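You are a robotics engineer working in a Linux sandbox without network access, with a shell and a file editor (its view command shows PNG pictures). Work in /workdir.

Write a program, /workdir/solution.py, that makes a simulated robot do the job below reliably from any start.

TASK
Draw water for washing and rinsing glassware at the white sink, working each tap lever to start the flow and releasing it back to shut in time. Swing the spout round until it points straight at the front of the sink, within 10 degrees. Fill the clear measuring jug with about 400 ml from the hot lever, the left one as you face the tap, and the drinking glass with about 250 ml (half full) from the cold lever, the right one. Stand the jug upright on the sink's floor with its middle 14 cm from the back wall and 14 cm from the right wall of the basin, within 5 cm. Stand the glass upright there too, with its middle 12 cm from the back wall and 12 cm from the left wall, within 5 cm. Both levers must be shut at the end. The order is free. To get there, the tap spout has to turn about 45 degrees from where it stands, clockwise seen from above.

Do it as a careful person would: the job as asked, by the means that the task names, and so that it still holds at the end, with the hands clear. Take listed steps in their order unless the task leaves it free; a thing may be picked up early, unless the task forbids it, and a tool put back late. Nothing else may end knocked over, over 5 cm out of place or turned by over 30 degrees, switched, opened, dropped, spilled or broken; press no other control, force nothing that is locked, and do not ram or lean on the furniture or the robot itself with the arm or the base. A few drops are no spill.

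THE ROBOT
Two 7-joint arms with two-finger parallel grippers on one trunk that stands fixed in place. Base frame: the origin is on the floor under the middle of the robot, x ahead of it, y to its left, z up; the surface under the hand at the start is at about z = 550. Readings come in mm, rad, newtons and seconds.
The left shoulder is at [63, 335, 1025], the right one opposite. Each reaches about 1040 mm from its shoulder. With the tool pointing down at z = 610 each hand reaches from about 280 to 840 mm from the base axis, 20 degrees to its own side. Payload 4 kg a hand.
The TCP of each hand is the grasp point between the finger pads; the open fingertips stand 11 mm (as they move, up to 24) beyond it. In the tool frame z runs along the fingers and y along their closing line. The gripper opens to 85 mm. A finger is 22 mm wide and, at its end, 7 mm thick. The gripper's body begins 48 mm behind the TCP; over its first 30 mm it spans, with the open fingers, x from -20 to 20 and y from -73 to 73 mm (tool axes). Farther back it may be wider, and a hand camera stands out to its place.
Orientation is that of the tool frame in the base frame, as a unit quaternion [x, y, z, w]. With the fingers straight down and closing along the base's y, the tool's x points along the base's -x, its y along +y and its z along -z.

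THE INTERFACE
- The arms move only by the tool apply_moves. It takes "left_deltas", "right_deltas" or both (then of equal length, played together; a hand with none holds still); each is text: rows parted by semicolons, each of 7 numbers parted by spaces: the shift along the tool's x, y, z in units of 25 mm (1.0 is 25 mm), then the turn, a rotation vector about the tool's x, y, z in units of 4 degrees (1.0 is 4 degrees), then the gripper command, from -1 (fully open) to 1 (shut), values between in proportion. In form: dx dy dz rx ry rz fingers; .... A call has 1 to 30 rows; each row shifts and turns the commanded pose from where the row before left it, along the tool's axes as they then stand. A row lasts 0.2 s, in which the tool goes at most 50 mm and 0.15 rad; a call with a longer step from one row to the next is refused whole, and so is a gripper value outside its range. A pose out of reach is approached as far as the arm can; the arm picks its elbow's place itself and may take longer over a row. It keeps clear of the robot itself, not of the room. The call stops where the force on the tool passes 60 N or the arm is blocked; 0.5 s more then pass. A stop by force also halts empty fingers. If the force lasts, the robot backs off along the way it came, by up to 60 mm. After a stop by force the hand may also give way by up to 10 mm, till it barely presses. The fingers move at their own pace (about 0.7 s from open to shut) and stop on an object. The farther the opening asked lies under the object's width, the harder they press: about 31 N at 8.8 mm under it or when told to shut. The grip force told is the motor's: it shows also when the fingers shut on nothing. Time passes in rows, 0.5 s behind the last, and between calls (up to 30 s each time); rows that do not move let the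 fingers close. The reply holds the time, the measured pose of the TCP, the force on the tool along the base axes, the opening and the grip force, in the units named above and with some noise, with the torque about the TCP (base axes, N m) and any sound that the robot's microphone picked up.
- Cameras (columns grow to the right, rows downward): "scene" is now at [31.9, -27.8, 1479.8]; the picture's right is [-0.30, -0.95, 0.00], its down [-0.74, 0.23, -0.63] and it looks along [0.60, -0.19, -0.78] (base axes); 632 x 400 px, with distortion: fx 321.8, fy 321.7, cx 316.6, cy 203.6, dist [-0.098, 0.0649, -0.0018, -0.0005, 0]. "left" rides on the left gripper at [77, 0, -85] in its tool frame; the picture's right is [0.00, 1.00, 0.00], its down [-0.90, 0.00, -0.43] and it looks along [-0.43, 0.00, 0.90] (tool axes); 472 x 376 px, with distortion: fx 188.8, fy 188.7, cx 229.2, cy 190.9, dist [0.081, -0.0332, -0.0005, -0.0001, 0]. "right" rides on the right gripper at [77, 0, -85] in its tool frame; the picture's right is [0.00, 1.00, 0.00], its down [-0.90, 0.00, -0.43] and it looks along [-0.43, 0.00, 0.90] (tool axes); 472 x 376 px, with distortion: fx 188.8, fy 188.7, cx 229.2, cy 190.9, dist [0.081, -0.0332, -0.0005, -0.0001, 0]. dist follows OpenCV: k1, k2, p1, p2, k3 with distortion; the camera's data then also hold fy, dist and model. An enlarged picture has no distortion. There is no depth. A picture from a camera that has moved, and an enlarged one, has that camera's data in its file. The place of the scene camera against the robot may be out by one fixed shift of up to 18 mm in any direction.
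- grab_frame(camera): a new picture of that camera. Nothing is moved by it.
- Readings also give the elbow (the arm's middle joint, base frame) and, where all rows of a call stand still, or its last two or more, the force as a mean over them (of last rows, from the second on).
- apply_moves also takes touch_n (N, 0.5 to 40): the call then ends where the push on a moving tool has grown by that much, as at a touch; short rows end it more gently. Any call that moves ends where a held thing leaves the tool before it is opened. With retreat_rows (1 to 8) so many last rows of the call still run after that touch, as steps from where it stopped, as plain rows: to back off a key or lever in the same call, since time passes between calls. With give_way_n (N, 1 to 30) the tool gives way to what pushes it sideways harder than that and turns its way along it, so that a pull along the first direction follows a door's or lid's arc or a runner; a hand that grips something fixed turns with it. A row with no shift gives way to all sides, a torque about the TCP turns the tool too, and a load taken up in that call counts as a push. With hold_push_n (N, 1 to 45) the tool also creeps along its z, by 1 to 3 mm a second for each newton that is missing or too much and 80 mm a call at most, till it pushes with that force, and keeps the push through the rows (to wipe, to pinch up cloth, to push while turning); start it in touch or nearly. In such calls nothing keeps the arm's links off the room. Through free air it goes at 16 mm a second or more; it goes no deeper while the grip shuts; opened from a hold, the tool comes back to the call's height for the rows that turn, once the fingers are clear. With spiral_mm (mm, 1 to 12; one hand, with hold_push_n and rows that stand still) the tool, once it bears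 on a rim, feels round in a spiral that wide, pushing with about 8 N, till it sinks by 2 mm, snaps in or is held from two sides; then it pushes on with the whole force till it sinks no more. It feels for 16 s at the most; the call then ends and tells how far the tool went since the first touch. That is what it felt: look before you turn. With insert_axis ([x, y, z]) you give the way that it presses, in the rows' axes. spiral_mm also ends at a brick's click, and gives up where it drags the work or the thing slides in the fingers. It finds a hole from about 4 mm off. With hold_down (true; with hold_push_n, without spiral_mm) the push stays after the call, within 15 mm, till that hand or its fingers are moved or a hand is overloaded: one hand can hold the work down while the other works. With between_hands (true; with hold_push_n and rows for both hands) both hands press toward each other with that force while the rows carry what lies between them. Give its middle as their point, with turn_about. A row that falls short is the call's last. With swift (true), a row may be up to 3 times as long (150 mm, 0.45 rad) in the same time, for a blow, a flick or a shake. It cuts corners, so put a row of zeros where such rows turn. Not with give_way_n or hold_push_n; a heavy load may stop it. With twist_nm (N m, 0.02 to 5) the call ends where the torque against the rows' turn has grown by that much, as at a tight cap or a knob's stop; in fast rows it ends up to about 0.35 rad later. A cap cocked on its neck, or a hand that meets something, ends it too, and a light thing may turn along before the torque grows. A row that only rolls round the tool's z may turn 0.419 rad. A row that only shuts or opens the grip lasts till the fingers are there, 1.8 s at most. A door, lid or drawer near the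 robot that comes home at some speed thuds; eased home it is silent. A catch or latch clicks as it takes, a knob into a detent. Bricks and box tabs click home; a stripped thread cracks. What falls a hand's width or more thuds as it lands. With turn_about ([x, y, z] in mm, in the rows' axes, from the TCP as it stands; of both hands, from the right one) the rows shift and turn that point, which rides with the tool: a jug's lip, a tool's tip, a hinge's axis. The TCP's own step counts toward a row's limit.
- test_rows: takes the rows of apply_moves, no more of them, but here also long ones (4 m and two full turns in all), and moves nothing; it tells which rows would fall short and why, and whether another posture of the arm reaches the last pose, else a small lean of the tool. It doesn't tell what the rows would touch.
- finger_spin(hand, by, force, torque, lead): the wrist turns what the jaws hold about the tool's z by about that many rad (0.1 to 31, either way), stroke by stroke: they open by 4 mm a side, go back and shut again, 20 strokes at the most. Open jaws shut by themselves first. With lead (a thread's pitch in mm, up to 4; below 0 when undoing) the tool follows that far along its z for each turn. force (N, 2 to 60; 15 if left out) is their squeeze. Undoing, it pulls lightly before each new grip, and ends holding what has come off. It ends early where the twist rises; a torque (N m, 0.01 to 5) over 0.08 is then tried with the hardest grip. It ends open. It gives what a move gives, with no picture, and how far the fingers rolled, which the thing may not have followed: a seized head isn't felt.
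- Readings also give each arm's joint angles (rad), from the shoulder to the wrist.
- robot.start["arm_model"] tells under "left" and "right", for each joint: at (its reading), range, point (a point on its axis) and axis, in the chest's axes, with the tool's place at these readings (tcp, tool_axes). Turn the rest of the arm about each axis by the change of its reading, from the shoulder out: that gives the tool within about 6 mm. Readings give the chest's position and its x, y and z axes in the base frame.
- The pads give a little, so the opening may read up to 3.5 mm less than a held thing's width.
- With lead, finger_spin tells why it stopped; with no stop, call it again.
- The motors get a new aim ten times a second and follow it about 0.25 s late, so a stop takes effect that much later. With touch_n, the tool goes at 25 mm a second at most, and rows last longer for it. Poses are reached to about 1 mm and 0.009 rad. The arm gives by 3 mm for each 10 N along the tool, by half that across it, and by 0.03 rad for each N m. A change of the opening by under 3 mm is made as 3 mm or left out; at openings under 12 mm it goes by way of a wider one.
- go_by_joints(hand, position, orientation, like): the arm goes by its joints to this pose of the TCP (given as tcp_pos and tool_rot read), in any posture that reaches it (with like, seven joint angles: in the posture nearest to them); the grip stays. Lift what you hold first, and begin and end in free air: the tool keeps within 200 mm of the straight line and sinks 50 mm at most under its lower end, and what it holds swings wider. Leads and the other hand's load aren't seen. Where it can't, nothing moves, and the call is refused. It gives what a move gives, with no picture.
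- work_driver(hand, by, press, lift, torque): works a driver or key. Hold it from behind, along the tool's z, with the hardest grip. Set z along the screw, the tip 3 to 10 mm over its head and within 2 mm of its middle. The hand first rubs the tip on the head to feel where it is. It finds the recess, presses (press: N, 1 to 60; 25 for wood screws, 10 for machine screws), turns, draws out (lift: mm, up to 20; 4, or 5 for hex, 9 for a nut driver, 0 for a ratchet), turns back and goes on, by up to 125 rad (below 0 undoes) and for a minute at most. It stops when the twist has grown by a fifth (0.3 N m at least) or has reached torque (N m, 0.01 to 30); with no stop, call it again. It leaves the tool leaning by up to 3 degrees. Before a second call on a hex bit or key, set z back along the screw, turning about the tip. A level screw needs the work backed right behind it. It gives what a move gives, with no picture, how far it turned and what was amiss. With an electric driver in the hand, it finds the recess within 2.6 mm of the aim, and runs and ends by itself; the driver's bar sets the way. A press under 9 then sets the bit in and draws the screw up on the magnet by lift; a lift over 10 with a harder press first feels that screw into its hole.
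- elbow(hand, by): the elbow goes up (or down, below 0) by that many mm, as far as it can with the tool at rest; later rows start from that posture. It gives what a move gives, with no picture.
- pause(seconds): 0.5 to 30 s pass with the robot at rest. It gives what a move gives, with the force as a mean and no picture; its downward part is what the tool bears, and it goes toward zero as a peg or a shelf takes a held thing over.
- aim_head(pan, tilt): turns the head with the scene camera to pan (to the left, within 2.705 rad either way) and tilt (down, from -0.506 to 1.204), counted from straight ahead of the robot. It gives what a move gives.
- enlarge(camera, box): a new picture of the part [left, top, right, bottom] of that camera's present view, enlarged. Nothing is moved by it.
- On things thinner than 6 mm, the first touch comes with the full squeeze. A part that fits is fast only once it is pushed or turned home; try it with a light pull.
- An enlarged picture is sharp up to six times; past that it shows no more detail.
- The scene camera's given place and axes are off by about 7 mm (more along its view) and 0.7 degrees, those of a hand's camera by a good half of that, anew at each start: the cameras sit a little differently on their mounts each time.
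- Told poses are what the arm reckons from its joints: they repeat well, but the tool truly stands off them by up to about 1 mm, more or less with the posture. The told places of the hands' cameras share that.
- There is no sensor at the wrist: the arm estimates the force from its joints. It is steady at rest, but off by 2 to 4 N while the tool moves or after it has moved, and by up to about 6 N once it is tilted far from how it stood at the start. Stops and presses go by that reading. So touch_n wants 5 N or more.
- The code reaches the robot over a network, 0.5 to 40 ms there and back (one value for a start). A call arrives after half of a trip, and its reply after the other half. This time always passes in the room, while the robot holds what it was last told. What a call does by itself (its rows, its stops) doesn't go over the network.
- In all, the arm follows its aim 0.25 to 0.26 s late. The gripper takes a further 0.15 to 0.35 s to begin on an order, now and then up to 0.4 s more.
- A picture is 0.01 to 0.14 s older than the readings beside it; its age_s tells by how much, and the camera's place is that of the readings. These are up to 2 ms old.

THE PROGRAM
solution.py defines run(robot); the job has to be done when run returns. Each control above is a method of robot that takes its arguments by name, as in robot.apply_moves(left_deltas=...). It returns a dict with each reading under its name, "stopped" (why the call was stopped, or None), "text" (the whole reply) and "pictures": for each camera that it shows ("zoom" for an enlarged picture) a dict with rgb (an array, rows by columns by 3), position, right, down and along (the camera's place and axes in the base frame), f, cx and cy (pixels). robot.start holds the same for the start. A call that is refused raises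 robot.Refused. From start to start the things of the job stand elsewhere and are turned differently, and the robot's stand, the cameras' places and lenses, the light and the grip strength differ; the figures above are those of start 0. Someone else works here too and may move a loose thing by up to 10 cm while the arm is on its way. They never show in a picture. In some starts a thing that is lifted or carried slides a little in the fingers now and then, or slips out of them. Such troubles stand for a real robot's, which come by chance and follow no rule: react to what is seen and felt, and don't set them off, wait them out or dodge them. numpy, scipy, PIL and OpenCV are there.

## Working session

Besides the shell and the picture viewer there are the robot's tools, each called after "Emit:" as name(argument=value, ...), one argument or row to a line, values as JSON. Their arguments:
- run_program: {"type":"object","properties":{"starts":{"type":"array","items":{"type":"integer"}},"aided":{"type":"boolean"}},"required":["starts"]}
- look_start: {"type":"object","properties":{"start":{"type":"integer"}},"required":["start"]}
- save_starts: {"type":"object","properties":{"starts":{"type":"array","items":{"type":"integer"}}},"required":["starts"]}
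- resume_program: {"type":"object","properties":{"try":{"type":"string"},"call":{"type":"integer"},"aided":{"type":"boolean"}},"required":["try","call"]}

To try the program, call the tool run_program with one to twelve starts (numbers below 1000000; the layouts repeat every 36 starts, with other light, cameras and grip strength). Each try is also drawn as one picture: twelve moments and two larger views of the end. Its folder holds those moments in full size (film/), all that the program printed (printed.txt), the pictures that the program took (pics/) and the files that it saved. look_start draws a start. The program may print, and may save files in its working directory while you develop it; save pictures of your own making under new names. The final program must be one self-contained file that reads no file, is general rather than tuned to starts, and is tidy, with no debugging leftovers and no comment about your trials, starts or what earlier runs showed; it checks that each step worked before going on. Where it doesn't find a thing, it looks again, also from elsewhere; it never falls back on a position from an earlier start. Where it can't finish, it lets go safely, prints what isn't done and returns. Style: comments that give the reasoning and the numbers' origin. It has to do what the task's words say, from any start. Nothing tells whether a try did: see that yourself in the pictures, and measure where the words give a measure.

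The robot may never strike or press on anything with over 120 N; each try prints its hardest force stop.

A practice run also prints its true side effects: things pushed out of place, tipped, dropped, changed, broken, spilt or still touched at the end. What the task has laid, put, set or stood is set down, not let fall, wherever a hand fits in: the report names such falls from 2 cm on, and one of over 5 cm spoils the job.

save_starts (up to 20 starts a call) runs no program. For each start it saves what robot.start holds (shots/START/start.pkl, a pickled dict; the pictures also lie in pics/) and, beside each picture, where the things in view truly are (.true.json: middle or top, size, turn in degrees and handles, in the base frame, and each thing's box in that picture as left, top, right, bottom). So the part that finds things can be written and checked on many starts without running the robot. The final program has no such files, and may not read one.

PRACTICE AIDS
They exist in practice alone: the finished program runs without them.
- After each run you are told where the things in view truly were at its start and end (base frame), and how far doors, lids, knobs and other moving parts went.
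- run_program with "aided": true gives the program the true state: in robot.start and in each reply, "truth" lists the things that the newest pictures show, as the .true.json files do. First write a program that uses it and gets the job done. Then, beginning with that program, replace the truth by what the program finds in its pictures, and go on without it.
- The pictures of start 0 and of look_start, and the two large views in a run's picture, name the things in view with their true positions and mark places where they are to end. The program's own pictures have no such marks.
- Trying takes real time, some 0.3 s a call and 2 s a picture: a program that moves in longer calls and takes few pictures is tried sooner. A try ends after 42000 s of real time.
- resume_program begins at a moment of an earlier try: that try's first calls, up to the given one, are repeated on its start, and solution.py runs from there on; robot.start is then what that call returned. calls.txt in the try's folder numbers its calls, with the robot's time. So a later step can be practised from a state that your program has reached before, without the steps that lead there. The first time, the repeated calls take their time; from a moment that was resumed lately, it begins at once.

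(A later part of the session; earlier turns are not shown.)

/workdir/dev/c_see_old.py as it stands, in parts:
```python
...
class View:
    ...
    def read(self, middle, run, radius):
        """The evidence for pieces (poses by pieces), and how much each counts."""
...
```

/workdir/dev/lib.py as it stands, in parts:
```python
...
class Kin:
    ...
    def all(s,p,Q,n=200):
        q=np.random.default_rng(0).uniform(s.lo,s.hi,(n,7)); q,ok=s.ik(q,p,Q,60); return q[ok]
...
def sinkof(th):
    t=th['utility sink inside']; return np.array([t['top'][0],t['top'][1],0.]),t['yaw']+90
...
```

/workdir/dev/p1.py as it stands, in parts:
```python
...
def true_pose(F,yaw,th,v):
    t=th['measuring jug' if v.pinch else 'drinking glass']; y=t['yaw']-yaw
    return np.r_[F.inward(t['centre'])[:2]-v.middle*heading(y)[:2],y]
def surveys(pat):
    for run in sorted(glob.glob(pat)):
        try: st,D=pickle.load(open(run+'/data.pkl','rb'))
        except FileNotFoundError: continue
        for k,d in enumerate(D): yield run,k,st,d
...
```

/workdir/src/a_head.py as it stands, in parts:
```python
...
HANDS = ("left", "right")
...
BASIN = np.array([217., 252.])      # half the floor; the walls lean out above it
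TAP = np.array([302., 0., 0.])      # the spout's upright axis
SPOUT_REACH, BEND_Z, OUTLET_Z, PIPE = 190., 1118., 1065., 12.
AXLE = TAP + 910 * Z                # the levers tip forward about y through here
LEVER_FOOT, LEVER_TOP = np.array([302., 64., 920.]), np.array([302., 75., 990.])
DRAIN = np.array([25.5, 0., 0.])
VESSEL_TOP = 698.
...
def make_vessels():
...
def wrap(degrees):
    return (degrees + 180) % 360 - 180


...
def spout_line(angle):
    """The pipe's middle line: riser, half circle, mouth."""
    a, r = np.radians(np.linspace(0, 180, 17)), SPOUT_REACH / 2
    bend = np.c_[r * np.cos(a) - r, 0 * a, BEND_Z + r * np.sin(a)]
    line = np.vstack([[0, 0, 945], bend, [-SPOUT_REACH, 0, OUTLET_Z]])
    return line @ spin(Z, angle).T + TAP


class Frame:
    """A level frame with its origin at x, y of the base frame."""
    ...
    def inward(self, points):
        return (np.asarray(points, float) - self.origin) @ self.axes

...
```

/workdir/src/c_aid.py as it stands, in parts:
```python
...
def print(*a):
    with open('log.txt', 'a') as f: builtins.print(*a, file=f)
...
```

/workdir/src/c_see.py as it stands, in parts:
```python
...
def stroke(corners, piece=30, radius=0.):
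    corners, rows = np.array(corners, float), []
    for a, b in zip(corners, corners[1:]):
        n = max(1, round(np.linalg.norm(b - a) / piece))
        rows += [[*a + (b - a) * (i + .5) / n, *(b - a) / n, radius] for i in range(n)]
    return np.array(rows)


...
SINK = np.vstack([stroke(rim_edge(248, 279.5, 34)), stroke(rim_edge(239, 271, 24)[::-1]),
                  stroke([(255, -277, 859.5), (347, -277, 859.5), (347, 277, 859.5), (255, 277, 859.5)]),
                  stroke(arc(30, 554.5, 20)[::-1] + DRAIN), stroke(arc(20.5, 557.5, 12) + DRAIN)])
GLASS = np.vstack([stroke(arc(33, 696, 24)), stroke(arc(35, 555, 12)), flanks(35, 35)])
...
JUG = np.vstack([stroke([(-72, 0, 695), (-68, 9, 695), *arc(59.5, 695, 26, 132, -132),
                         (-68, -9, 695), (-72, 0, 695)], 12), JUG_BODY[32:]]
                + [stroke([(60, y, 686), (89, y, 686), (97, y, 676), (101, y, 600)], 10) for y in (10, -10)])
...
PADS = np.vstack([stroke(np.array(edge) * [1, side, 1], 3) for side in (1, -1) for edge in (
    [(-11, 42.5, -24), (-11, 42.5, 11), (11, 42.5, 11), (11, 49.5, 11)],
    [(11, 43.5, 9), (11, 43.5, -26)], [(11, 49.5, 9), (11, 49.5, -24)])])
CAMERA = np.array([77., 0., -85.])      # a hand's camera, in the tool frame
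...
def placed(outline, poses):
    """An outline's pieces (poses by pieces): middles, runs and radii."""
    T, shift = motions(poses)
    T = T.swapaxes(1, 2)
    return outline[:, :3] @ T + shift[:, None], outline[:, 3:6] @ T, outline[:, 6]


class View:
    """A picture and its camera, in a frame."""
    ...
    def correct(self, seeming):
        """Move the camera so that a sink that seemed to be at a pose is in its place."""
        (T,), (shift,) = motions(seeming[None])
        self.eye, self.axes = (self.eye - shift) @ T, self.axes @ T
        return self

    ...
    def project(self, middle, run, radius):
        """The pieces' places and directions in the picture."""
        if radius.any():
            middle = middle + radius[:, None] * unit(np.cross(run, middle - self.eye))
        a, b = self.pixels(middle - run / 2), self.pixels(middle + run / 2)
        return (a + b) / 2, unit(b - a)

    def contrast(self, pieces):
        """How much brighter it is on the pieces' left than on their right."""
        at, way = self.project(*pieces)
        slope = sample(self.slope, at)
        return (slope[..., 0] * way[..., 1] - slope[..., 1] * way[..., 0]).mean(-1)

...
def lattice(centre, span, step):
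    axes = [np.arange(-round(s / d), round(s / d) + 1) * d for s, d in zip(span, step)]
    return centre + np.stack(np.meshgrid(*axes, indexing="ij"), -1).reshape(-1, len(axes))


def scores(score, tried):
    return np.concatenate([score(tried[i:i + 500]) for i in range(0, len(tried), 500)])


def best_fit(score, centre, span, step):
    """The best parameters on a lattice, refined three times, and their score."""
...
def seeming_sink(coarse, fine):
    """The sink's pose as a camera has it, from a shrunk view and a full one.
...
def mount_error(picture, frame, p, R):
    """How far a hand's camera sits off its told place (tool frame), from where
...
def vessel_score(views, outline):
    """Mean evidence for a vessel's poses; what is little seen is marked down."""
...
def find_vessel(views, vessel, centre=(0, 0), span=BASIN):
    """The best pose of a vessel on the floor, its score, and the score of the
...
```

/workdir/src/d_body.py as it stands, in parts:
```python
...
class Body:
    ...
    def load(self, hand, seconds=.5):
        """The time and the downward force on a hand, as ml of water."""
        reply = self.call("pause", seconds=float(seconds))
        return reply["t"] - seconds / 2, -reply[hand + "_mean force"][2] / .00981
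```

```bash
cd /workdir && cat > dev/p4.py <<'EOF'
import sys; sys.path.insert(0,'/workdir/dev')
from p1 import *
def rod(c,piece,r): return np.vstack([stroke(c,piece,r),stroke(c[::-1],piece,r)])
V=[];B=[]
for run,k,st,d in list(surveys('runs/013*'))+list(surveys('runs/010*')):
    if d['kind']!='survey' or 'tap' not in d['pics']: continue
    O,yaw=sinkof(d['truth']); F=Frame(O[0],O[1],yaw)
    if k==0:
      for h in HANDS:
        R=F.axes.T@Rot.from_quat(st[h+'_tool_rot']).as_matrix(); m,q=mount_error(st['pictures'][h],F,F.inward(st[h+'_tcp_pos']),R)
        R2=F.axes.T@Rot.from_quat(d['readings'][h+'_tool_rot']).as_matrix()
        for pic,RR in((st['pictures'][h],R),(d['pics'][h+'z'],R2)):
            v=View(pic,F,RR@m); s,q=seeming_sink(View(pic,F,RR@m,2),v); e=v.eye.copy(); v.correct(s); B.append(np.r_[m,(v.eye-e)@RR])
    pic=d['pics']['scenez']; s,q=seeming_sink(View(pic,F,0,2),View(pic,F))
    V.append((run,d['truth']['tap spout']['now'],View(d['pics']['tap'],F,0,1).correct(s),View(d['pics']['tap'],F,0,2).correct(s)))
B=np.array(B); print(B[::2].mean(0),B[::2].std(0)); print(B[1::2].mean(0),B[1::2].std(0))
pickle.dump(V,open('/tmp/V.pkl','wb'))
EOF
OMP_NUM_THREADS=1 python dev/p4.py; cat > dev/p5.py <<'EOF'
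import sys; sys.path.insert(0,'/workdir/dev')
from p1 import *
def rod(c,piece,r): return np.vstack([stroke(c,piece,r),stroke(c[::-1],piece,r)])
V=pickle.load(open('/tmp/V.pkl','rb')); print([(v[0][5:],v[1]) for v in V])
def outl(t):
    a=np.radians(np.linspace(0,180,17)); r=t['reach']/2
    L=np.vstack([np.c_[r*np.cos(a)-r,0*a,t['bz']+t['h']*np.sin(a)],[-t['reach'],0,t['oz']]])
    return rod(L,15,t['r'])
def sc(v,o,G): return v.contrast(placed(o,np.c_[np.tile(TAP[:2],(len(G),1)),G]))
for i in(2,3):
  t=dict(reach=190,bz=1118,h=95,oz=1065,r=11)
  for it in range(3):
    for k in t:
        if k=='oz': continue
        D=np.arange(-4,4.1,.5); t[k]+=D[np.argmax([np.mean([sc(v[i],outl({**t,k:t[k]+x}),np.array([[v[1]]]))[0] for v in V]) for x in D])]
  print(t)
  r=[best_fit(lambda G:sc(v[i],outl(t),G),[0],[90],[1]) for v in V]
  print(np.array([a[0]-v[1] for (a,q),v in zip(r,V)]).round(1)); print(np.array([q for a,q in r]))
EOF
OMP_NUM_THREADS=1 python dev/p5.py
```

```text
[ 0.08  1.57  1.97  0.84  0.14 -4.03] [2.08 2.69 4.04 1.04 1.35 0.92]
[ 0.08  1.57  1.97  1.2  -0.02 -3.49] [2.08 2.69 4.04 1.2  1.21 1.13]
[('013_start100', 45.0), ('013_start101', 45.0), ('013_start102', 45.0), ('013_start105', 45.0), ('013_start106', 45.0), ('013_start109', 45.0), ('013_start115', 45.0), ('013_start122', 45.0), ('013_start123', 45.0), ('013_start124', 45.0), ('013_start130', 45.0), ('013_start132', 45.0)]
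{'reach': np.float64(190.0), 'bz': np.float64(1114.0), 'h': np.float64(94.0), 'oz': 1065, 'r': np.float64(11.5)}
[ 0.  -0.6  0.2  0.2 -0.4  0.2 -0.2 -6.4  0.   0.5 -0.4  0.2]
[0.88 0.88 0.98 0.77 1.07 1.05 1.06 0.54 1.09 0.62 0.92 0.59]
{'reach': np.float64(191.0), 'bz': np.float64(1113.5), 'h': np.float64(96.0), 'oz': 1065, 'r': np.float64(10.5)}
[ 0.2 -0.4  0.2  0.2 -0.2  0.5 -0.2 -6.8  0.   2.2 -0.2  2.4]
[0.98 0.97 0.89 0.88 1.04 0.95 0.97 0.47 1.   1.09 0.93 1.07]
```

```bash
cd /workdir && cat > dev/p6.py <<'EOF'
import sys; sys.path.insert(0,'/workdir/dev')
from p1 import *
def rod(c,piece,r): return np.vstack([stroke(c,piece,r),stroke(c[::-1],piece,r)])
def overlay(pic,v,pieces,k=1.0):
    im=pic['rgb'][...,::-1].astype(float); lo,hi=np.percentile(im,[1,99.5]); im=np.clip((im-lo)*255/(hi-lo),0,255).astype(np.uint8)
    im=cv2.resize(im,None,fx=k,fy=k,interpolation=cv2.INTER_CUBIC); at,_=v.project(*pieces); sc=pic['rgb'].shape[1]/v.size[0]
    for p in (at[0]+.5)*k*sc: cv2.circle(im,(int(p[0]),int(p[1])),1,(0,0,255),-1)
    return im
if __name__=='__main__':
  V=pickle.load(open('/tmp/V.pkl','rb')); ims=[]
  for v in (V[7],V[11]):
    st,D=pickle.load(open(v[0]+'/data.pkl','rb'))
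    L=spout_line(45)-[0,0,4]; o=np.vstack([rod(L,15,11.5),SINK])
    ims.append(overlay(D[0]['pics']['tap'],v[2],placed(o,np.zeros((1,3))),1.3))
  cv2.imwrite('/tmp/m.png',np.hstack(ims))
EOF
python dev/p6.py
```

```text
(no output)
```

View /tmp/m.png

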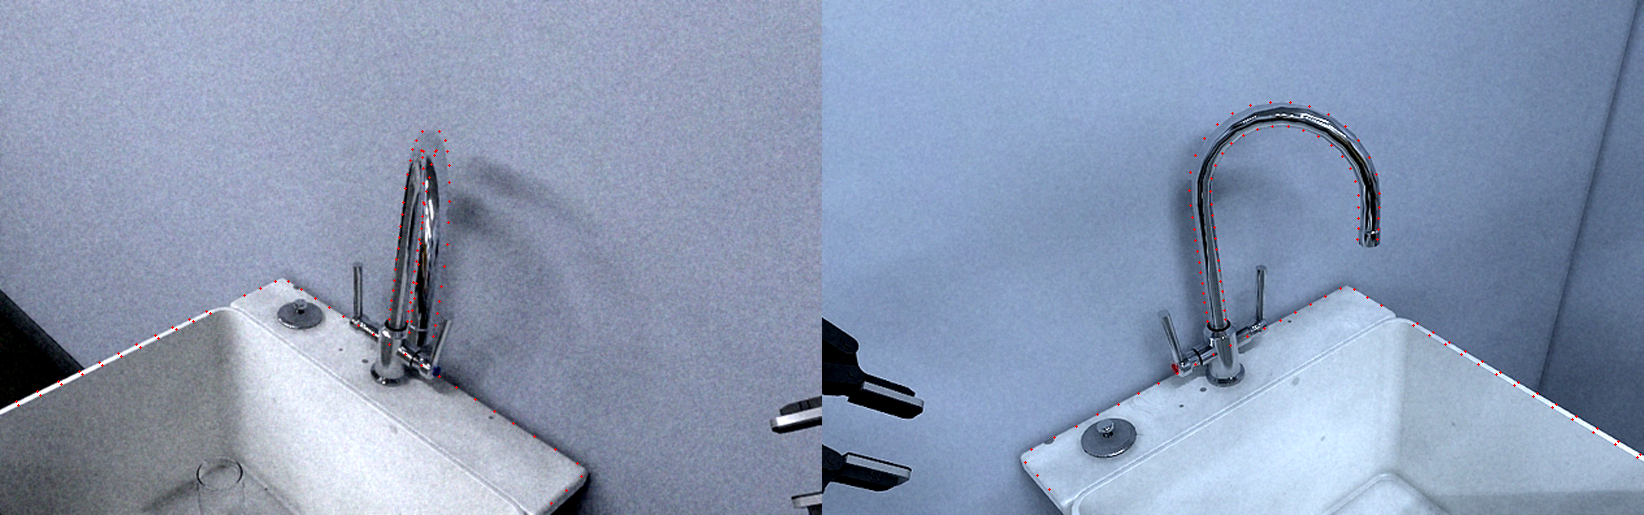

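```bash
cd /workdir && cat > dev/p7.py <<'EOF'
import sys; sys.path.insert(0,'/workdir/dev')
from p1 import *
import M
def rod(c,piece,r): return np.vstack([stroke(c,piece,r),stroke(c[::-1],piece,r)])
V=pickle.load(open('/tmp/V.pkl','rb'))
o=rod(spout_line(0)[1:]-TAP-[0,0,4],15,11.5)
def sc(v,G): return v.contrast(placed(o,np.c_[np.tile(TAP[:2],(len(G),1)),G]))
for run,a,v1,v2 in V:
    st,D=pickle.load(open(run+'/data.pkl','rb')); d=D[0]; O,yaw=sinkof(d['truth']); F=Frame(O[0],O[1],yaw); vs=[v1]
    for h in HANDS:
        pic=d['pics'][h+'z']; s,q=seeming_sink(View(pic,F,0,2),View(pic,F)); vs.append(View(d['pics'][h],F).correct(s))
    r=[best_fit(lambda G:sum(sc(v,G) for v in w),[0],[90],[1]) for w in([vs[0]],[vs[1]],[vs[2]],vs)]
    print(run[-3:],' | '.join('%.1f %.2f'%(x[0]-a,q) for x,q in r),'true',np.array([sc(v,np.array([[a]]))[0] for v in vs]))
EOF
OMP_NUM_THREADS=1 python dev/p7.py
```

```text
100 -0.4 0.87 | -79.9 0.38 | -0.1 0.34 | -0.2 1.56 true [0.82 0.36 0.33]
101 -0.8 0.85 | -75.8 0.29 | -5.1 0.46 | -0.6 0.97 true [0.65 0.   0.21]
102 0.0 0.90 | -80.2 0.44 | -17.1 0.29 | 0.0 1.54 true [0.9  0.36 0.27]
105 0.0 0.69 | -83.5 0.26 | 0.4 0.33 | 0.1 1.00 true [0.69 0.   0.3 ]
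106 -0.6 1.04 | -75.1 0.26 | -4.8 0.50 | -0.5 1.26 true [0.88 0.   0.25]
109 0.1 1.02 | -80.2 0.34 | 0.1 0.35 | 0.1 1.47 true [1.02 0.1  0.34]
115 -0.6 1.02 | -80.5 0.03 | 0.0 0.32 | -0.4 1.28 true [0.85 0.   0.32]
122 -3.2 0.41 | 0.4 0.48 | -1.6 0.96 | -1.6 1.49 true [0.3  0.47 0.31]
123 -0.2 1.06 | 2.8 0.44 | -15.2 0.49 | -0.2 1.90 true [1.03 0.41 0.43]
124 -0.1 0.62 | -1.0 0.53 | 1.1 0.61 | 0.0 1.72 true [0.62 0.51 0.59]
130 -0.5 0.87 | -83.4 0.30 | 0.5 0.30 | -0.4 1.08 true [0.76 0.04 0.26]
132 0.1 0.59 | 0.2 0.40 | 0.6 0.48 | 0.2 1.46 true [0.59 0.4  0.47]
```

```bash
cd /workdir && python - <<'EOF'
s=open('src/c_see.py').read()
s=s.replace("""    [(-11, 42.5, -24), (-11, 42.5, 11), (11, 42.5, 11), (11, 49.5, 11)],
    [(11, 43.5, 9), (11, 43.5, -26)], [(11, 49.5, 9), (11, 49.5, -24)])])""","""    [(-10, 42.5, -28), (-10, 42.5, 7.3), (12, 42.5, 7.3), (12, 49.5, 7.3)],
    [(12, 43.5, 5), (12, 43.5, -30)], [(12, 49.5, 5), (12, 49.5, -28)])])""")
open('src/c_see.py','w').write(s)
s=open('src/a_head.py').read()
s=s.replace("190., 1118., 1065., 12.","190., 1113.5, 1065., 11.5")
open('src/a_head.py','w').write(s)
EOF
cat > dev/p8.py <<'EOF'
import sys; sys.path.insert(0,'/workdir/dev')
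from p1 import *
for run,k,st,d in surveys(sys.argv[1]):
    if d['kind']!='survey' or k>int(sys.argv[2]): continue
    t0=time.time(); O,yaw=sinkof(d['truth']); F=Frame(O[0],O[1],yaw); vs=[]; o=''
    for c in('scene','left','right'):
        pic=d['pics'][c+'z']; v=View(pic,F); s,q=seeming_sink(View(pic,F,0,2),v); vs.append(v.correct(s)); o+=' %.1f'%q
    for ves in make_vessels():
        p,q,r=find_vessel(vs,ves); T=true_pose(F,yaw,d['truth'],ves); e=p-T; e[2]=wrap(e[2])*(ves.pinch>0); o+=' | %s %.2f/%.2f'%(e.round(),q,r)
        if ves.pinch:
            G=lattice(p,[0,0,180],[1,1,2]); s=vessel_score(vs,JUG)(G); o+=' yaw margin %.2f'%(s.max()-s[np.abs(G[:,2]-p[2])>20].max())
    print(run[5:],k,o,'%.1fs'%(time.time()-t0),flush=True)
EOF
(OMP_NUM_THREADS=1 python dev/p8.py 'runs/013*' 0 > /tmp/a.txt &  OMP_NUM_THREADS=1 python dev/p8.py 'runs/010*' 20 > /tmp/b.txt; wait); cat /tmp/a.txt /tmp/b.txt
```

```text
013_start100 0  1.4 1.4 1.3 | [-2.  0. -0.] 1.72/0.45 | [-2. -0. -0.] 0.91/0.37 yaw margin 0.11 12.1s
013_start101 0  1.5 1.3 1.3 | [-2.  0. -0.] 1.95/0.43 | [-3.  1. -1.] 1.02/0.37 yaw margin 0.22 12.1s
013_start102 0  1.5 1.3 1.2 | [-1.  0. -0.] 1.85/0.43 | [-3. -1.  0.] 0.91/0.34 yaw margin 0.15 12.0s
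013_start105 0  1.4 1.3 1.2 | [-2.  0. -0.] 1.94/0.41 | [-3. -1.  0.] 1.04/0.40 yaw margin 0.24 11.0s
013_start106 0  1.6 1.3 1.3 | [-2.  0. -0.] 1.87/0.42 | [-3.  1. -1.] 1.03/0.39 yaw margin 0.23 11.2s
013_start109 0  1.6 1.5 1.3 | [-1.  0. -0.] 2.02/0.47 | [-5.  0.  0.] 1.02/0.38 yaw margin 0.16 11.9s
013_start115 0  1.6 1.2 1.4 | [-1.  0. -0.] 1.92/0.40 | [-3.  0. -0.] 1.00/0.38 yaw margin 0.21 10.9s
013_start122 0  1.3 1.3 1.3 | [-3.  1. -0.] 1.16/0.30 | [-3.  2. -1.] 0.94/0.30 yaw margin 0.16 10.6s
013_start123 0  1.5 1.3 1.5 | [-2.  0.  0.] 1.78/0.41 | [-2.  0.  1.] 1.18/0.46 yaw margin 0.25 10.8s
013_start124 0  1.6 1.3 1.4 | [-2. -2.  0.] 1.55/0.40 | [-3. -2.  0.] 1.25/0.60 yaw margin 0.26 10.8s
013_start130 0  1.4 1.5 1.1 | [-2. -1.  0.] 1.68/0.35 | [-2. -1.  0.] 0.93/0.35 yaw margin 0.29 11.2s
013_start132 0  1.6 1.3 1.4 | [-2. -2.  0.] 1.50/0.32 | [-1. -1. -1.] 0.79/0.32 yaw margin 0.13 10.8s
010_start0 0  1.5 1.2 1.5 | [-2. -0. -0.] 1.63/0.51 | [-3.  1. -0.] 0.88/0.33 yaw margin 0.07 12.1s
010_start0 1  1.5 1.2 1.5 | [-2. -0. -0.] 1.67/0.38 | [-2.  1. -1.] 0.86/0.32 yaw margin 0.05 12.2s
010_start0 2  1.5 1.2 1.5 | [-2. -0. -0.] 1.67/0.50 | [-2.  1. -1.] 0.89/0.35 yaw margin 0.06 12.2s
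010_start0 6  1.5 1.2 1.4 | [-1. -0. -0.] 1.27/0.39 | [-3.  0.  0.] 0.88/0.36 yaw margin 0.06 10.8s
010_start0 10  1.5 1.1 1.4 | [-1. -0. -0.] 1.25/0.37 | [-3.  0. -0.] 0.91/0.40 yaw margin 0.17 11.6s
010_start14 0  1.5 1.5 1.3 | [-2.  2. -0.] 1.22/0.74 | [-2.  2. -0.] 1.00/0.35 yaw margin 0.12 11.7s
010_start14 1  1.5 1.4 1.3 | [-3.  1. -0.] 1.22/0.34 | [-2.  2. -1.] 1.03/0.29 yaw margin 0.14 11.0s
010_start14 5  1.5 1.5 1.3 | [-2.  2. -0.] 1.01/0.33 | [-2.  2. -2.] 1.03/0.30 yaw margin 0.13 10.6s
010_start14 9  1.5 1.3 1.2 | [-3.  3. -0.] 1.00/0.41 | [-2.  0.  0.] 0.95/0.41 yaw margin 0.23 10.7s
010_start16 0  1.5 1.2 1.7 | [-1. -1.  0.] 1.67/0.43 | [-4. -1.  0.] 1.16/0.77 yaw margin 0.22 10.8s
010_start16 1  1.5 1.2 1.7 | [-1. -1.  0.] 1.67/0.46 | [-3. -1.  0.] 1.17/0.75 yaw margin 0.23 11.2s
010_start16 3  1.5 1.2 1.5 | [-2. -1.  0.] 1.62/0.56 | [-3. -1.  0.] 1.13/0.58 yaw margin 0.15 10.8s
010_start16 5  1.5 1.2 1.5 | [-2. -1.  0.] 1.68/0.45 | [-3. -1.  0.] 0.89/0.38 yaw margin 0.15 10.7s
010_start16 9  1.5 1.2 1.5 | [-2. -2.  0.] 1.47/0.38 | [-3. -1.  0.] 0.91/0.38 yaw margin 0.15 10.6s
010_start16 13  1.5 1.3 1.5 | [-2. -2.  0.] 1.50/0.44 | [-4. -1.  0.] 0.88/0.37 yaw margin 0.18 11.1s
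010_start5 0  1.4 1.6 1.4 | [-2. -2.  0.] 1.98/0.44 | [-3. -0.  1.] 1.22/0.38 yaw margin 0.26 11.7s
010_start5 1  1.4 1.6 1.4 | [-2. -1.  0.] 1.98/0.46 | [-3. -0.  0.] 1.21/0.41 yaw margin 0.28 11.2s
010_start5 3  1.4 1.6 1.3 | [-2. -1.  0.] 2.00/0.48 | [-2. -0.  0.] 1.22/0.39 yaw margin 0.26 11.5s
010_start5 7  1.4 1.6 1.3 | [-2. -1.  0.] 1.55/0.46 | [-2.  0.  0.] 1.20/0.41 yaw margin 0.23 10.9s
010_start5 11  1.4 1.5 1.3 | [-2. -1.  0.] 1.58/0.46 | [-3.  0.  2.] 1.14/0.35 yaw margin 0.24 10.6s
```

```bash
cd /workdir && sed -i 's/DRAIN = np.array(\[25.5/DRAIN = np.array([27.5/' src/a_head.py && cat > dev/p9.py <<'EOF'
import sys; sys.path.insert(0,'/workdir/dev')
from p1 import *
from p6 import overlay
ims=[]; last=None
for run,k,st,d in surveys(sys.argv[1]):
    O,yaw=sinkof(d['truth']); F=Frame(O[0],O[1],yaw)
    if run!=last:
        last=run; m={h:mount_error(st['pictures'][h],F,F.inward(st[h+'_tcp_pos']),F.axes.T@Rot.from_quat(st[h+'_tool_rot']).as_matrix())[0] for h in HANDS}
    if d['kind']=='survey': continue
    h=d['hand']; R=F.axes.T@Rot.from_quat(d['readings'][h+'_tool_rot']).as_matrix(); ves=[v for v in make_vessels() if v.name==d['name']][0]
    T=true_pose(F,yaw,d['truth'],ves); out=JUG if ves.pinch else GLASS; o=''
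    t=d['truth']['measuring jug' if ves.pinch else 'drinking glass']; lift=t['centre'][2]-(622.5 if ves.pinch else 624)
    for sh in(1,2):
        v=View(d['pics'][h],F,R@m[h],sh); sc=vessel_score([v],out)
        if d['kind']=='close':
            p,q=best_fit(sc,T,[15,15,0],[1.5,1.5,1]); G=lattice(T,[100,100,0],[3,3,1]); G=G[np.linalg.norm(G-T,axis=1)>20]
            o+=' | %s %.2f off %.2f'%((p-T)[:2].round(1),q,scores(sc,G).max())
        else:
            T4=np.r_[T,lift]; p,q=best_fit(sc,T4,[15,15,0,20],[1.5,1.5,1,2]); o+=' | %s %.2f'%((p-T4)[[0,1,3]].round(1),q)
    print(run[5:],k,d['kind'],d['name'],t['tilt'],o,flush=True)
    if run.endswith(sys.argv[2]): ims.append(overlay(d['pics'][h],v,placed(out,p[None])))
ims+=[0*ims[0]]*(-len(ims)%3)
cv2.imwrite('/tmp/m.png',np.vstack([np.hstack(ims[i:i+3]) for i in range(0,len(ims),3)]))
EOF
OMP_NUM_THREADS=1 python dev/p9.py 'runs/010*' start0
```

```text
010_start0 3 close glass 0  | [0.6 2.1] 0.61 off 0.35 | [ 1.9 -0.4] 0.83 off 0.59
010_start0 4 held glass 0  | [-2.2 -2.2  2.2] 0.76 | [-2.1 -2.4  2. ] 1.06
010_start0 5 held glass 0  | [-7.3 -9.   2. ] 0.67 | [-6.  -8.4  2. ] 0.84
010_start0 7 close jug 0  | [2.1 0. ] 0.92 off 0.19 | [0.8 0.4] 0.97 off 0.26
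010_start0 8 held jug 7  | [-5.4  1.1  4. ] 0.45 | [-0.2  4.1  4.2] 0.43
010_start0 9 held jug 7  | [-5.8 11.1  4.2] 0.41 | [-5.1  2.4  5.8] 0.36
010_start14 2 close glass 0  | [-1.5 -0.8] 1.11 off 0.50 | [-0.9 -0.6] 1.48 off 0.69
010_start14 3 held glass 1  | [-8.2 -6.9  2.2] 1.11 | [-3.2 -1.5  2.8] 1.63
010_start14 4 held glass 1  | [-4.1 -1.7  2.2] 1.04 | [-2.8 -0.6  4.2] 1.36
010_start14 6 close jug 0  | [-1.7  0. ] 0.60 off 0.54 | [-1.5  0.4] 0.65 off 0.48
010_start14 7 held jug 0  | [-8.8 -4.9  4. ] 0.56 | [-0.9  2.1  0. ] 0.68
010_start14 8 held jug 0  | [-8.2 -5.4  3.2] 0.57 | [-2.2  2.4  0.2] 0.63
010_start16 2 close jug 0  | [ 1.3 -0.4] 0.99 off 0.46 | [ 0.2 -0.9] 0.86 off 0.52
010_start16 4 close jug 0  | [ 0.8 -0.9] 1.14 off 0.50 | [1.3 0.2] 0.96 off 0.60
010_start16 6 close glass 0  | [-1.5 -0.4] 0.93 off 0.38 | [ 1.9 -0.6] 1.30 off 0.56
010_start16 7 held glass 1  | [-1.9  3.9  2. ] 0.93 | [-1.9  1.3  1.8] 1.27
010_start16 8 held glass 1  | [-2.6  2.8  2. ] 0.91 | [-2.8  2.8  2. ] 1.05
010_start16 10 close jug 0  | [ 0.8 -0.6] 1.06 off 0.42 | [1.7 0.2] 1.03 off 0.51
010_start16 11 held jug 0  | [0.9 0.  0.8] 0.97 | [ 5.6  2.8 -4.5] 0.87
010_start16 12 held jug 2  | [-1.1  0.4  0.5] 0.87 | [-3.8  1.3  0.5] 0.76
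010_start5 2 close jug 0  | [-1.5  0.6] 0.78 off 0.41 | [0.4 0.2] 0.93 off 0.43
010_start5 4 close glass 0  | [3.  1.5] 1.31 off 0.54 | [1.3 1.9] 1.44 off 0.77
010_start5 5 held glass 0  | [-2.6  0.   2.8] 1.62 | [-3.   0.6  3.2] 1.97
010_start5 6 held glass 0  | [-2.1  0.8  3. ] 1.61 | [-3.6  1.7  3.2] 1.69
010_start5 8 close jug 0  | [-0.6 -0.8] 0.63 off 0.27 | [0.6 1.5] 0.65 off 0.33
010_start5 9 held jug 1  | [-2.4  2.6  1.8] 0.72 | [-5.1  3.2  3. ] 0.68
010_start5 10 held jug 2  | [-7.9  7.7  2.2] 0.62 | [-8.2  5.8  2. ] 0.61
```

View /tmp/m.png

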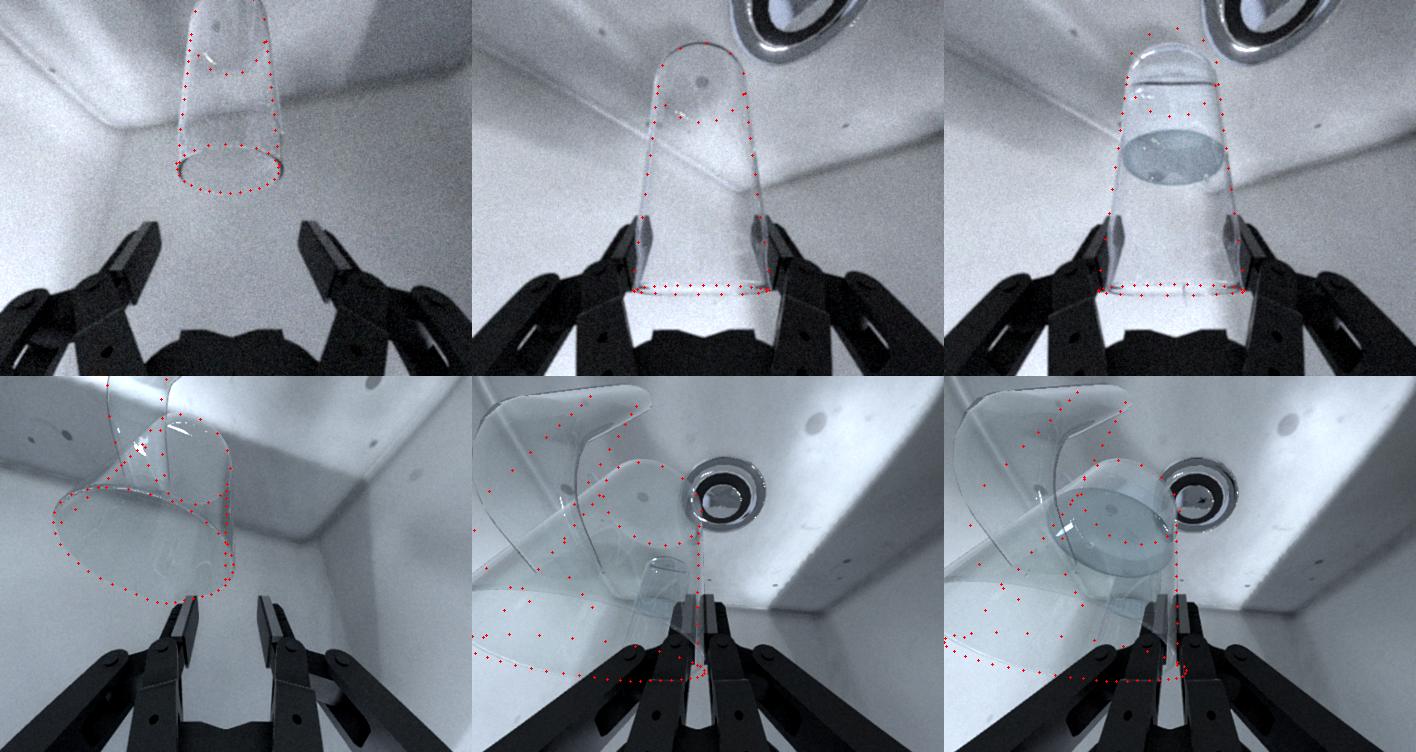

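```bash
cd /workdir && cat > dev/p10.py <<'EOF'
import sys; sys.path.insert(0,'/workdir/dev')
from p1 import *
last=None; rng=np.random.default_rng(0)
for run,k,st,d in surveys(sys.argv[1]):
    O,yaw=sinkof(d['truth']); F=Frame(O[0],O[1],yaw)
    if run!=last:
        last=run; m={h:mount_error(st['pictures'][h],F,F.inward(st[h+'_tcp_pos']),F.axes.T@Rot.from_quat(st[h+'_tool_rot']).as_matrix())[0] for h in HANDS}
        S={c:seeming_sink(View(d['pics'][c+'z'],F,0,2),View(d['pics'][c+'z'],F))[0] for c in('scene','left','right')}
    if d['kind']!='close': continue
    h=d['hand']; R=F.axes.T@Rot.from_quat(d['readings'][h+'_tool_rot']).as_matrix(); o=''
    vs=[View(d['pics'][c],F,R@m[h],2) if c==h else View(d['pics'][c],F).correct(S[c]) for c in S]
    for ves in make_vessels():
        T=true_pose(F,yaw,d['truth'],ves); sc=vessel_score(vs,JUG if ves.pinch else GLASS)
        p,q=best_fit(sc,T,[6,6,0],[1.5,1.5,1]); G=lattice(T,[105,105,0],[3,3,1]); G=G[(np.linalg.norm(G-T,axis=1)>15)&(np.abs(G[:,:2])<BASIN-30).all(1)]; s=scores(sc,G)
        fake=np.array([best_fit(sc,g,[6,6,0],[1.5,1.5,1])[1] for g in G[rng.choice(len(G),20)]])
        o+=' | %s%s %s %.2f off %.2f fake %.2f'%(ves.name,'*'*(ves.name==d['name']),(p-T)[:2].round(1),q,s.max(),fake.max())
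    print(run[5:],k,o,flush=True)
EOF
OMP_NUM_THREADS=1 python dev/p10.py 'runs/010*'
```

```text
010_start0 3  | glass* [ 1.5 -0.9] 0.43 off 0.37 fake 0.31 | jug [-1.1  1.7] 0.42 off 0.22 fake 0.18
010_start0 7  | glass [ 2.1 -4.1] 0.21 off 0.17 fake 0.17 | jug* [0.6 0.4] 0.49 off 0.17 fake 0.31
010_start14 2  | glass* [-0.9 -0.4] 0.73 off 0.38 fake 0.29 | jug [-1.3  3.9] 0.57 off 0.36 fake 0.22
010_start14 6  | glass [2.6 1.7] 0.46 off 0.48 fake 0.43 | jug* [-1.9 -0.4] 0.56 off 0.40 fake 0.40
010_start16 2  | glass [ 0.8 -3.9] 0.58 off 0.42 fake 0.33 | jug* [ 0.2 -1.1] 0.72 off 0.38 fake 0.27
010_start16 4  | glass [-1.5  3.9] 0.12 off 0.31 fake 0.33 | jug* [1.3 0.2] 0.52 off 0.33 fake 0.29
010_start16 6  | glass* [ 1.9 -0.6] 0.65 off 0.41 fake 0.36 | jug [-3.  -0.6] 0.68 off 0.45 fake 0.46
010_start16 10  | glass [ 0.  -2.2] 0.82 off 0.46 fake 0.43 | jug* [1.7 0.2] 0.39 off 0.29 fake 0.26
010_start5 2  | glass [-1.3 -1.9] 0.69 off 0.33 fake 0.30 | jug* [0.6 0. ] 0.61 off 0.34 fake 0.26
010_start5 4  | glass* [1.3 1.9] 0.76 off 0.36 fake 0.37 | jug [-2.1  0.2] 0.41 off 0.19 fake 0.20
010_start5 8  | glass [-0.6 -0.8] 0.98 off 0.51 fake 0.62 | jug* [2.1 3. ] 0.41 off 0.26 fake 0.26
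```

```bash
cd /workdir && grep -h -A1 DRAW runs/010*/log.txt runs/012*/log.txt runs/009*/log.txt | grep -v '^--' | cut -c1-200; cat runs/010_start5/log.txt | cut -c1-150 | head -50
```

```text
 DRAW glass lever 20.2 rate 13.7 open 1.70 run 16.60 shut 1.80 rate*run 228 after [218. 219.] w0 [-6. 37.  0.] w1 [211. 374. 164.]
 LOG 36 48 56 70 86 100 112 127 142 157 170 186 201 215 227 245
 DRAW jug lever 20.7 rate 15.0 open 1.70 run 26.00 shut 1.80 rate*run 389 after [419. 417.] w0 [ 69. -74.   0.] w1 [512. 387. 349.]
 LOG 24 35 45 54 67 81 98 111 123 144 158 173 189 207 225 241 256 273 288 305 318 335 349 364 380
 DRAW glass lever 18.0 rate 10.6 open 1.70 run 22.20 shut 1.90 rate*run 236 after [253. 253.] w0 [51.  2.  0.] w1 [290. 493. 385.]
 LOG 9 19 31 41 48 59 68 77 91 103 115 127 139 150 159 168 178 190 200 211 219 229
 DRAW jug lever 20.5 rate 15.0 open 1.70 run 25.20 shut 1.70 rate*run 379 after [449. 449.] w0 [-17. 206.   0.] w1 [570. 476. 393.]
 LOG 12 22 38 56 69 110 124 140 156 163 177 192 208 219 234 250 265 279 293 309 324 337 352 367 381
 DRAW glass lever 19.9 rate 13.7 open 1.80 run 16.60 shut 1.70 rate*run 227 after [245. 241.] w0 [-33.  29.   0.] w1 [161. 291. 327.]
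 LOG 21 36 47 60 77 91 104 119 131 146 161 174 189 204 219 232
 DRAW jug lever 18.7 rate 11.4 open 1.80 run 34.20 shut 1.80 rate*run 389 after [429. 430.] w0 [-178. -139.    0.] w1 [356. 236.  25.]
 LOG 15 21 33 46 57 69 82 94 105 116 125 139 150 163 175 187 199 210 221 233 245 253 266 277 291 303 314 327 339 354 367 380 392
 DRAW glass lever 21.5 rate 15.1 open 1.70 run 15.40 shut 2.00 rate*run 233 after [191. 190.] w0 [-230.  -25.    0.] w1 [ 9. 57. 84.]
 LOG 48 62 75 92 107 124 139 154 170 188 203 217 231 248 263
 DRAW jug lever 21.1 rate 14.5 open 1.80 run 26.80 shut 1.70 rate*run 390 after [501. 498.] w0 [138. 226.   0.] w1 [592. 571. 584.]
 LOG 28 31 45 58 69 81 101 113 127 139 155 172 187 203 219 235 250 265 281 295 310 326 340 355 371 386
survey t14 [array([-75., 151., -36.]), array([144.,  46., -77.])] [45.0]
 t35 spout end r [ 110.8   -1.2 1096. ] F [-6.  -3.8  2.4] w 22.3 elb 341
survey t49 [array([-75., 151., -36.]), array([144.,  46., -77.])] [0.4]
 t72 at grasp r [106.8   1.7 677.2] F [-0.5 -1.2  1. ] w 39.6 elb 14
 t73 gripped r [106.9   2.1 677.2] F [-1.  -1.6  0.3] w 6.4 elb 13
 t74 lifted r [105.5   2.9 696.8] F [-0.4 -1.5 -3.9] w 6.4 elb 14
 t81 over goal r [ -14.  -146.   695.9] F [ 0.5  1.  -2. ] w 6.4 elb 14
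 t84 down stopped in row 11 (right hand): the force on the tool changed by as much as was asked; the commanded pose now lies on the row's line, as far
survey t101 [array([-75., 151., -36.]), array([  43., -150., -130.])] [0.4, 0.0, 0.0]
 t117 at grasp l [-75.2 150.8 675.8] F [-0.8  1.7  1.5] w 85.1 elb 7
 t119 gripped l [-75.1 150.6 676.1] F [-0.8  1.6  1.5] w 68.3 elb 7
 t120 lifted l [-75.6 151.6 694.5] F [ 0.3  1.6 -0.2] w 68.3 elb 8
 t131 station l [104.3   1.1 694.5] F [1.7 0.4 0.1] w 68.3 elb 9
 held empty [ 105.    1. -144.] [568.0, 716.0] 0
 t142 lever r [301.6 -72.4 976. ] F [-3.4  0.4 -0.1] w 12.9 elb 15
 t144 eased r [301.5 -72.4 976. ] F [-1.5  1.8  0.2] w 12.9 elb 17
 t158 opened 20.7 lag 1.3 r [278.2 -73.  971.7] F [ 5.2  2.1 -1.8] w 12.9 
 t175 shut -0.5 r [302.1 -72.2 976.5] F [-13.7   0.    0.1] w 13.1 
 DRAW glass lever 21.5 rate 15.1 open 1.70 run 15.40 shut 2.00 rate*run 233 after [191. 190.] w0 [-230.  -25.    0.] w1 [ 9. 57. 84.]
 LOG 48 62 75 92 107 124 139 154 170 188 203 217 231 248 263
 held full [ 104.    1. -144.] [568.0, 716.0] 0
 t206 over goal l [ 97.3 132.4 694.5] F [-1.2 -0.7 -2.7] w 68.1 elb 12
 t209 down None l [ 97.5 132.2 675.9] F [-1.4  3.1  1.8] w 68.1 
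survey t223 [array([ 98., 132., -88.]), array([  43., -150., -130.])] [0.4, 0.0, -0.0]
 t240 at grasp r [ -14.  -142.9  678.4] F [0.3 0.5 1.4] w 40.0 elb 1
 t241 gripped r [ -14.  -143.   678.4] F [0.7 0.5 1.5] w 6.4 elb 1
 t242 lifted r [ -14.5 -143.4  696.2] F [-0.7 -0.6 -2.9] w 6.4 elb 4
 t248 station r [ 63.7 -47.7 695.8] F [-1.1 -1.2 -0.7] w 6.4 elb 2
 held empty [100.  -6. -73.] [567.0, 714.0] 1
 t261 lever l [301.8  72.5 976.2] F [-1.6  1.1  1.9] w 12.9 elb 16
 t262 eased l [301.8  72.5 976.2] F [-2.   0.9  1.8] w 12.9 elb 16
 t276 opened 20.4 lag 1.6 l [278.7  72.7 972.2] F [ 4.9 -1.9  0.4] w 12.9 
 t305 shut -0.3 l [302.2  72.4 976.2] F [-14.3   2.2   2.3] w 14.0 
 DRAW jug lever 21.1 rate 14.5 open 1.80 run 26.80 shut 1.70 rate*run 390 after [501. 498.] w0 [138. 226.   0.] w1 [592. 571. 584.]
 LOG 28 31 45 58 69 81 101 113 127 139 155 172 187 203 219 235 250 265 281 295 310 326 340 355 371 386
 held full [101.  -8. -72.] [564.0, 715.0] 2
 t333 over goal r [  27.5 -122.7  696.4] F [ 0.5  0.  -5.5] w 6.0 elb 4
 t336 down stopped in row 11 (right hand): the force on the tool changed by as much as was asked; the commanded pose now lies on the row's line, as fa
survey t348 [array([ 98., 132., -88.]), array([  79., -100.,  -96.])] [0.4, -0.0, -0.0]
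done 348.4grep: runs/012*/log.txt: No such file or directory
grep: runs/009*/log.txt: No such file or directory
```

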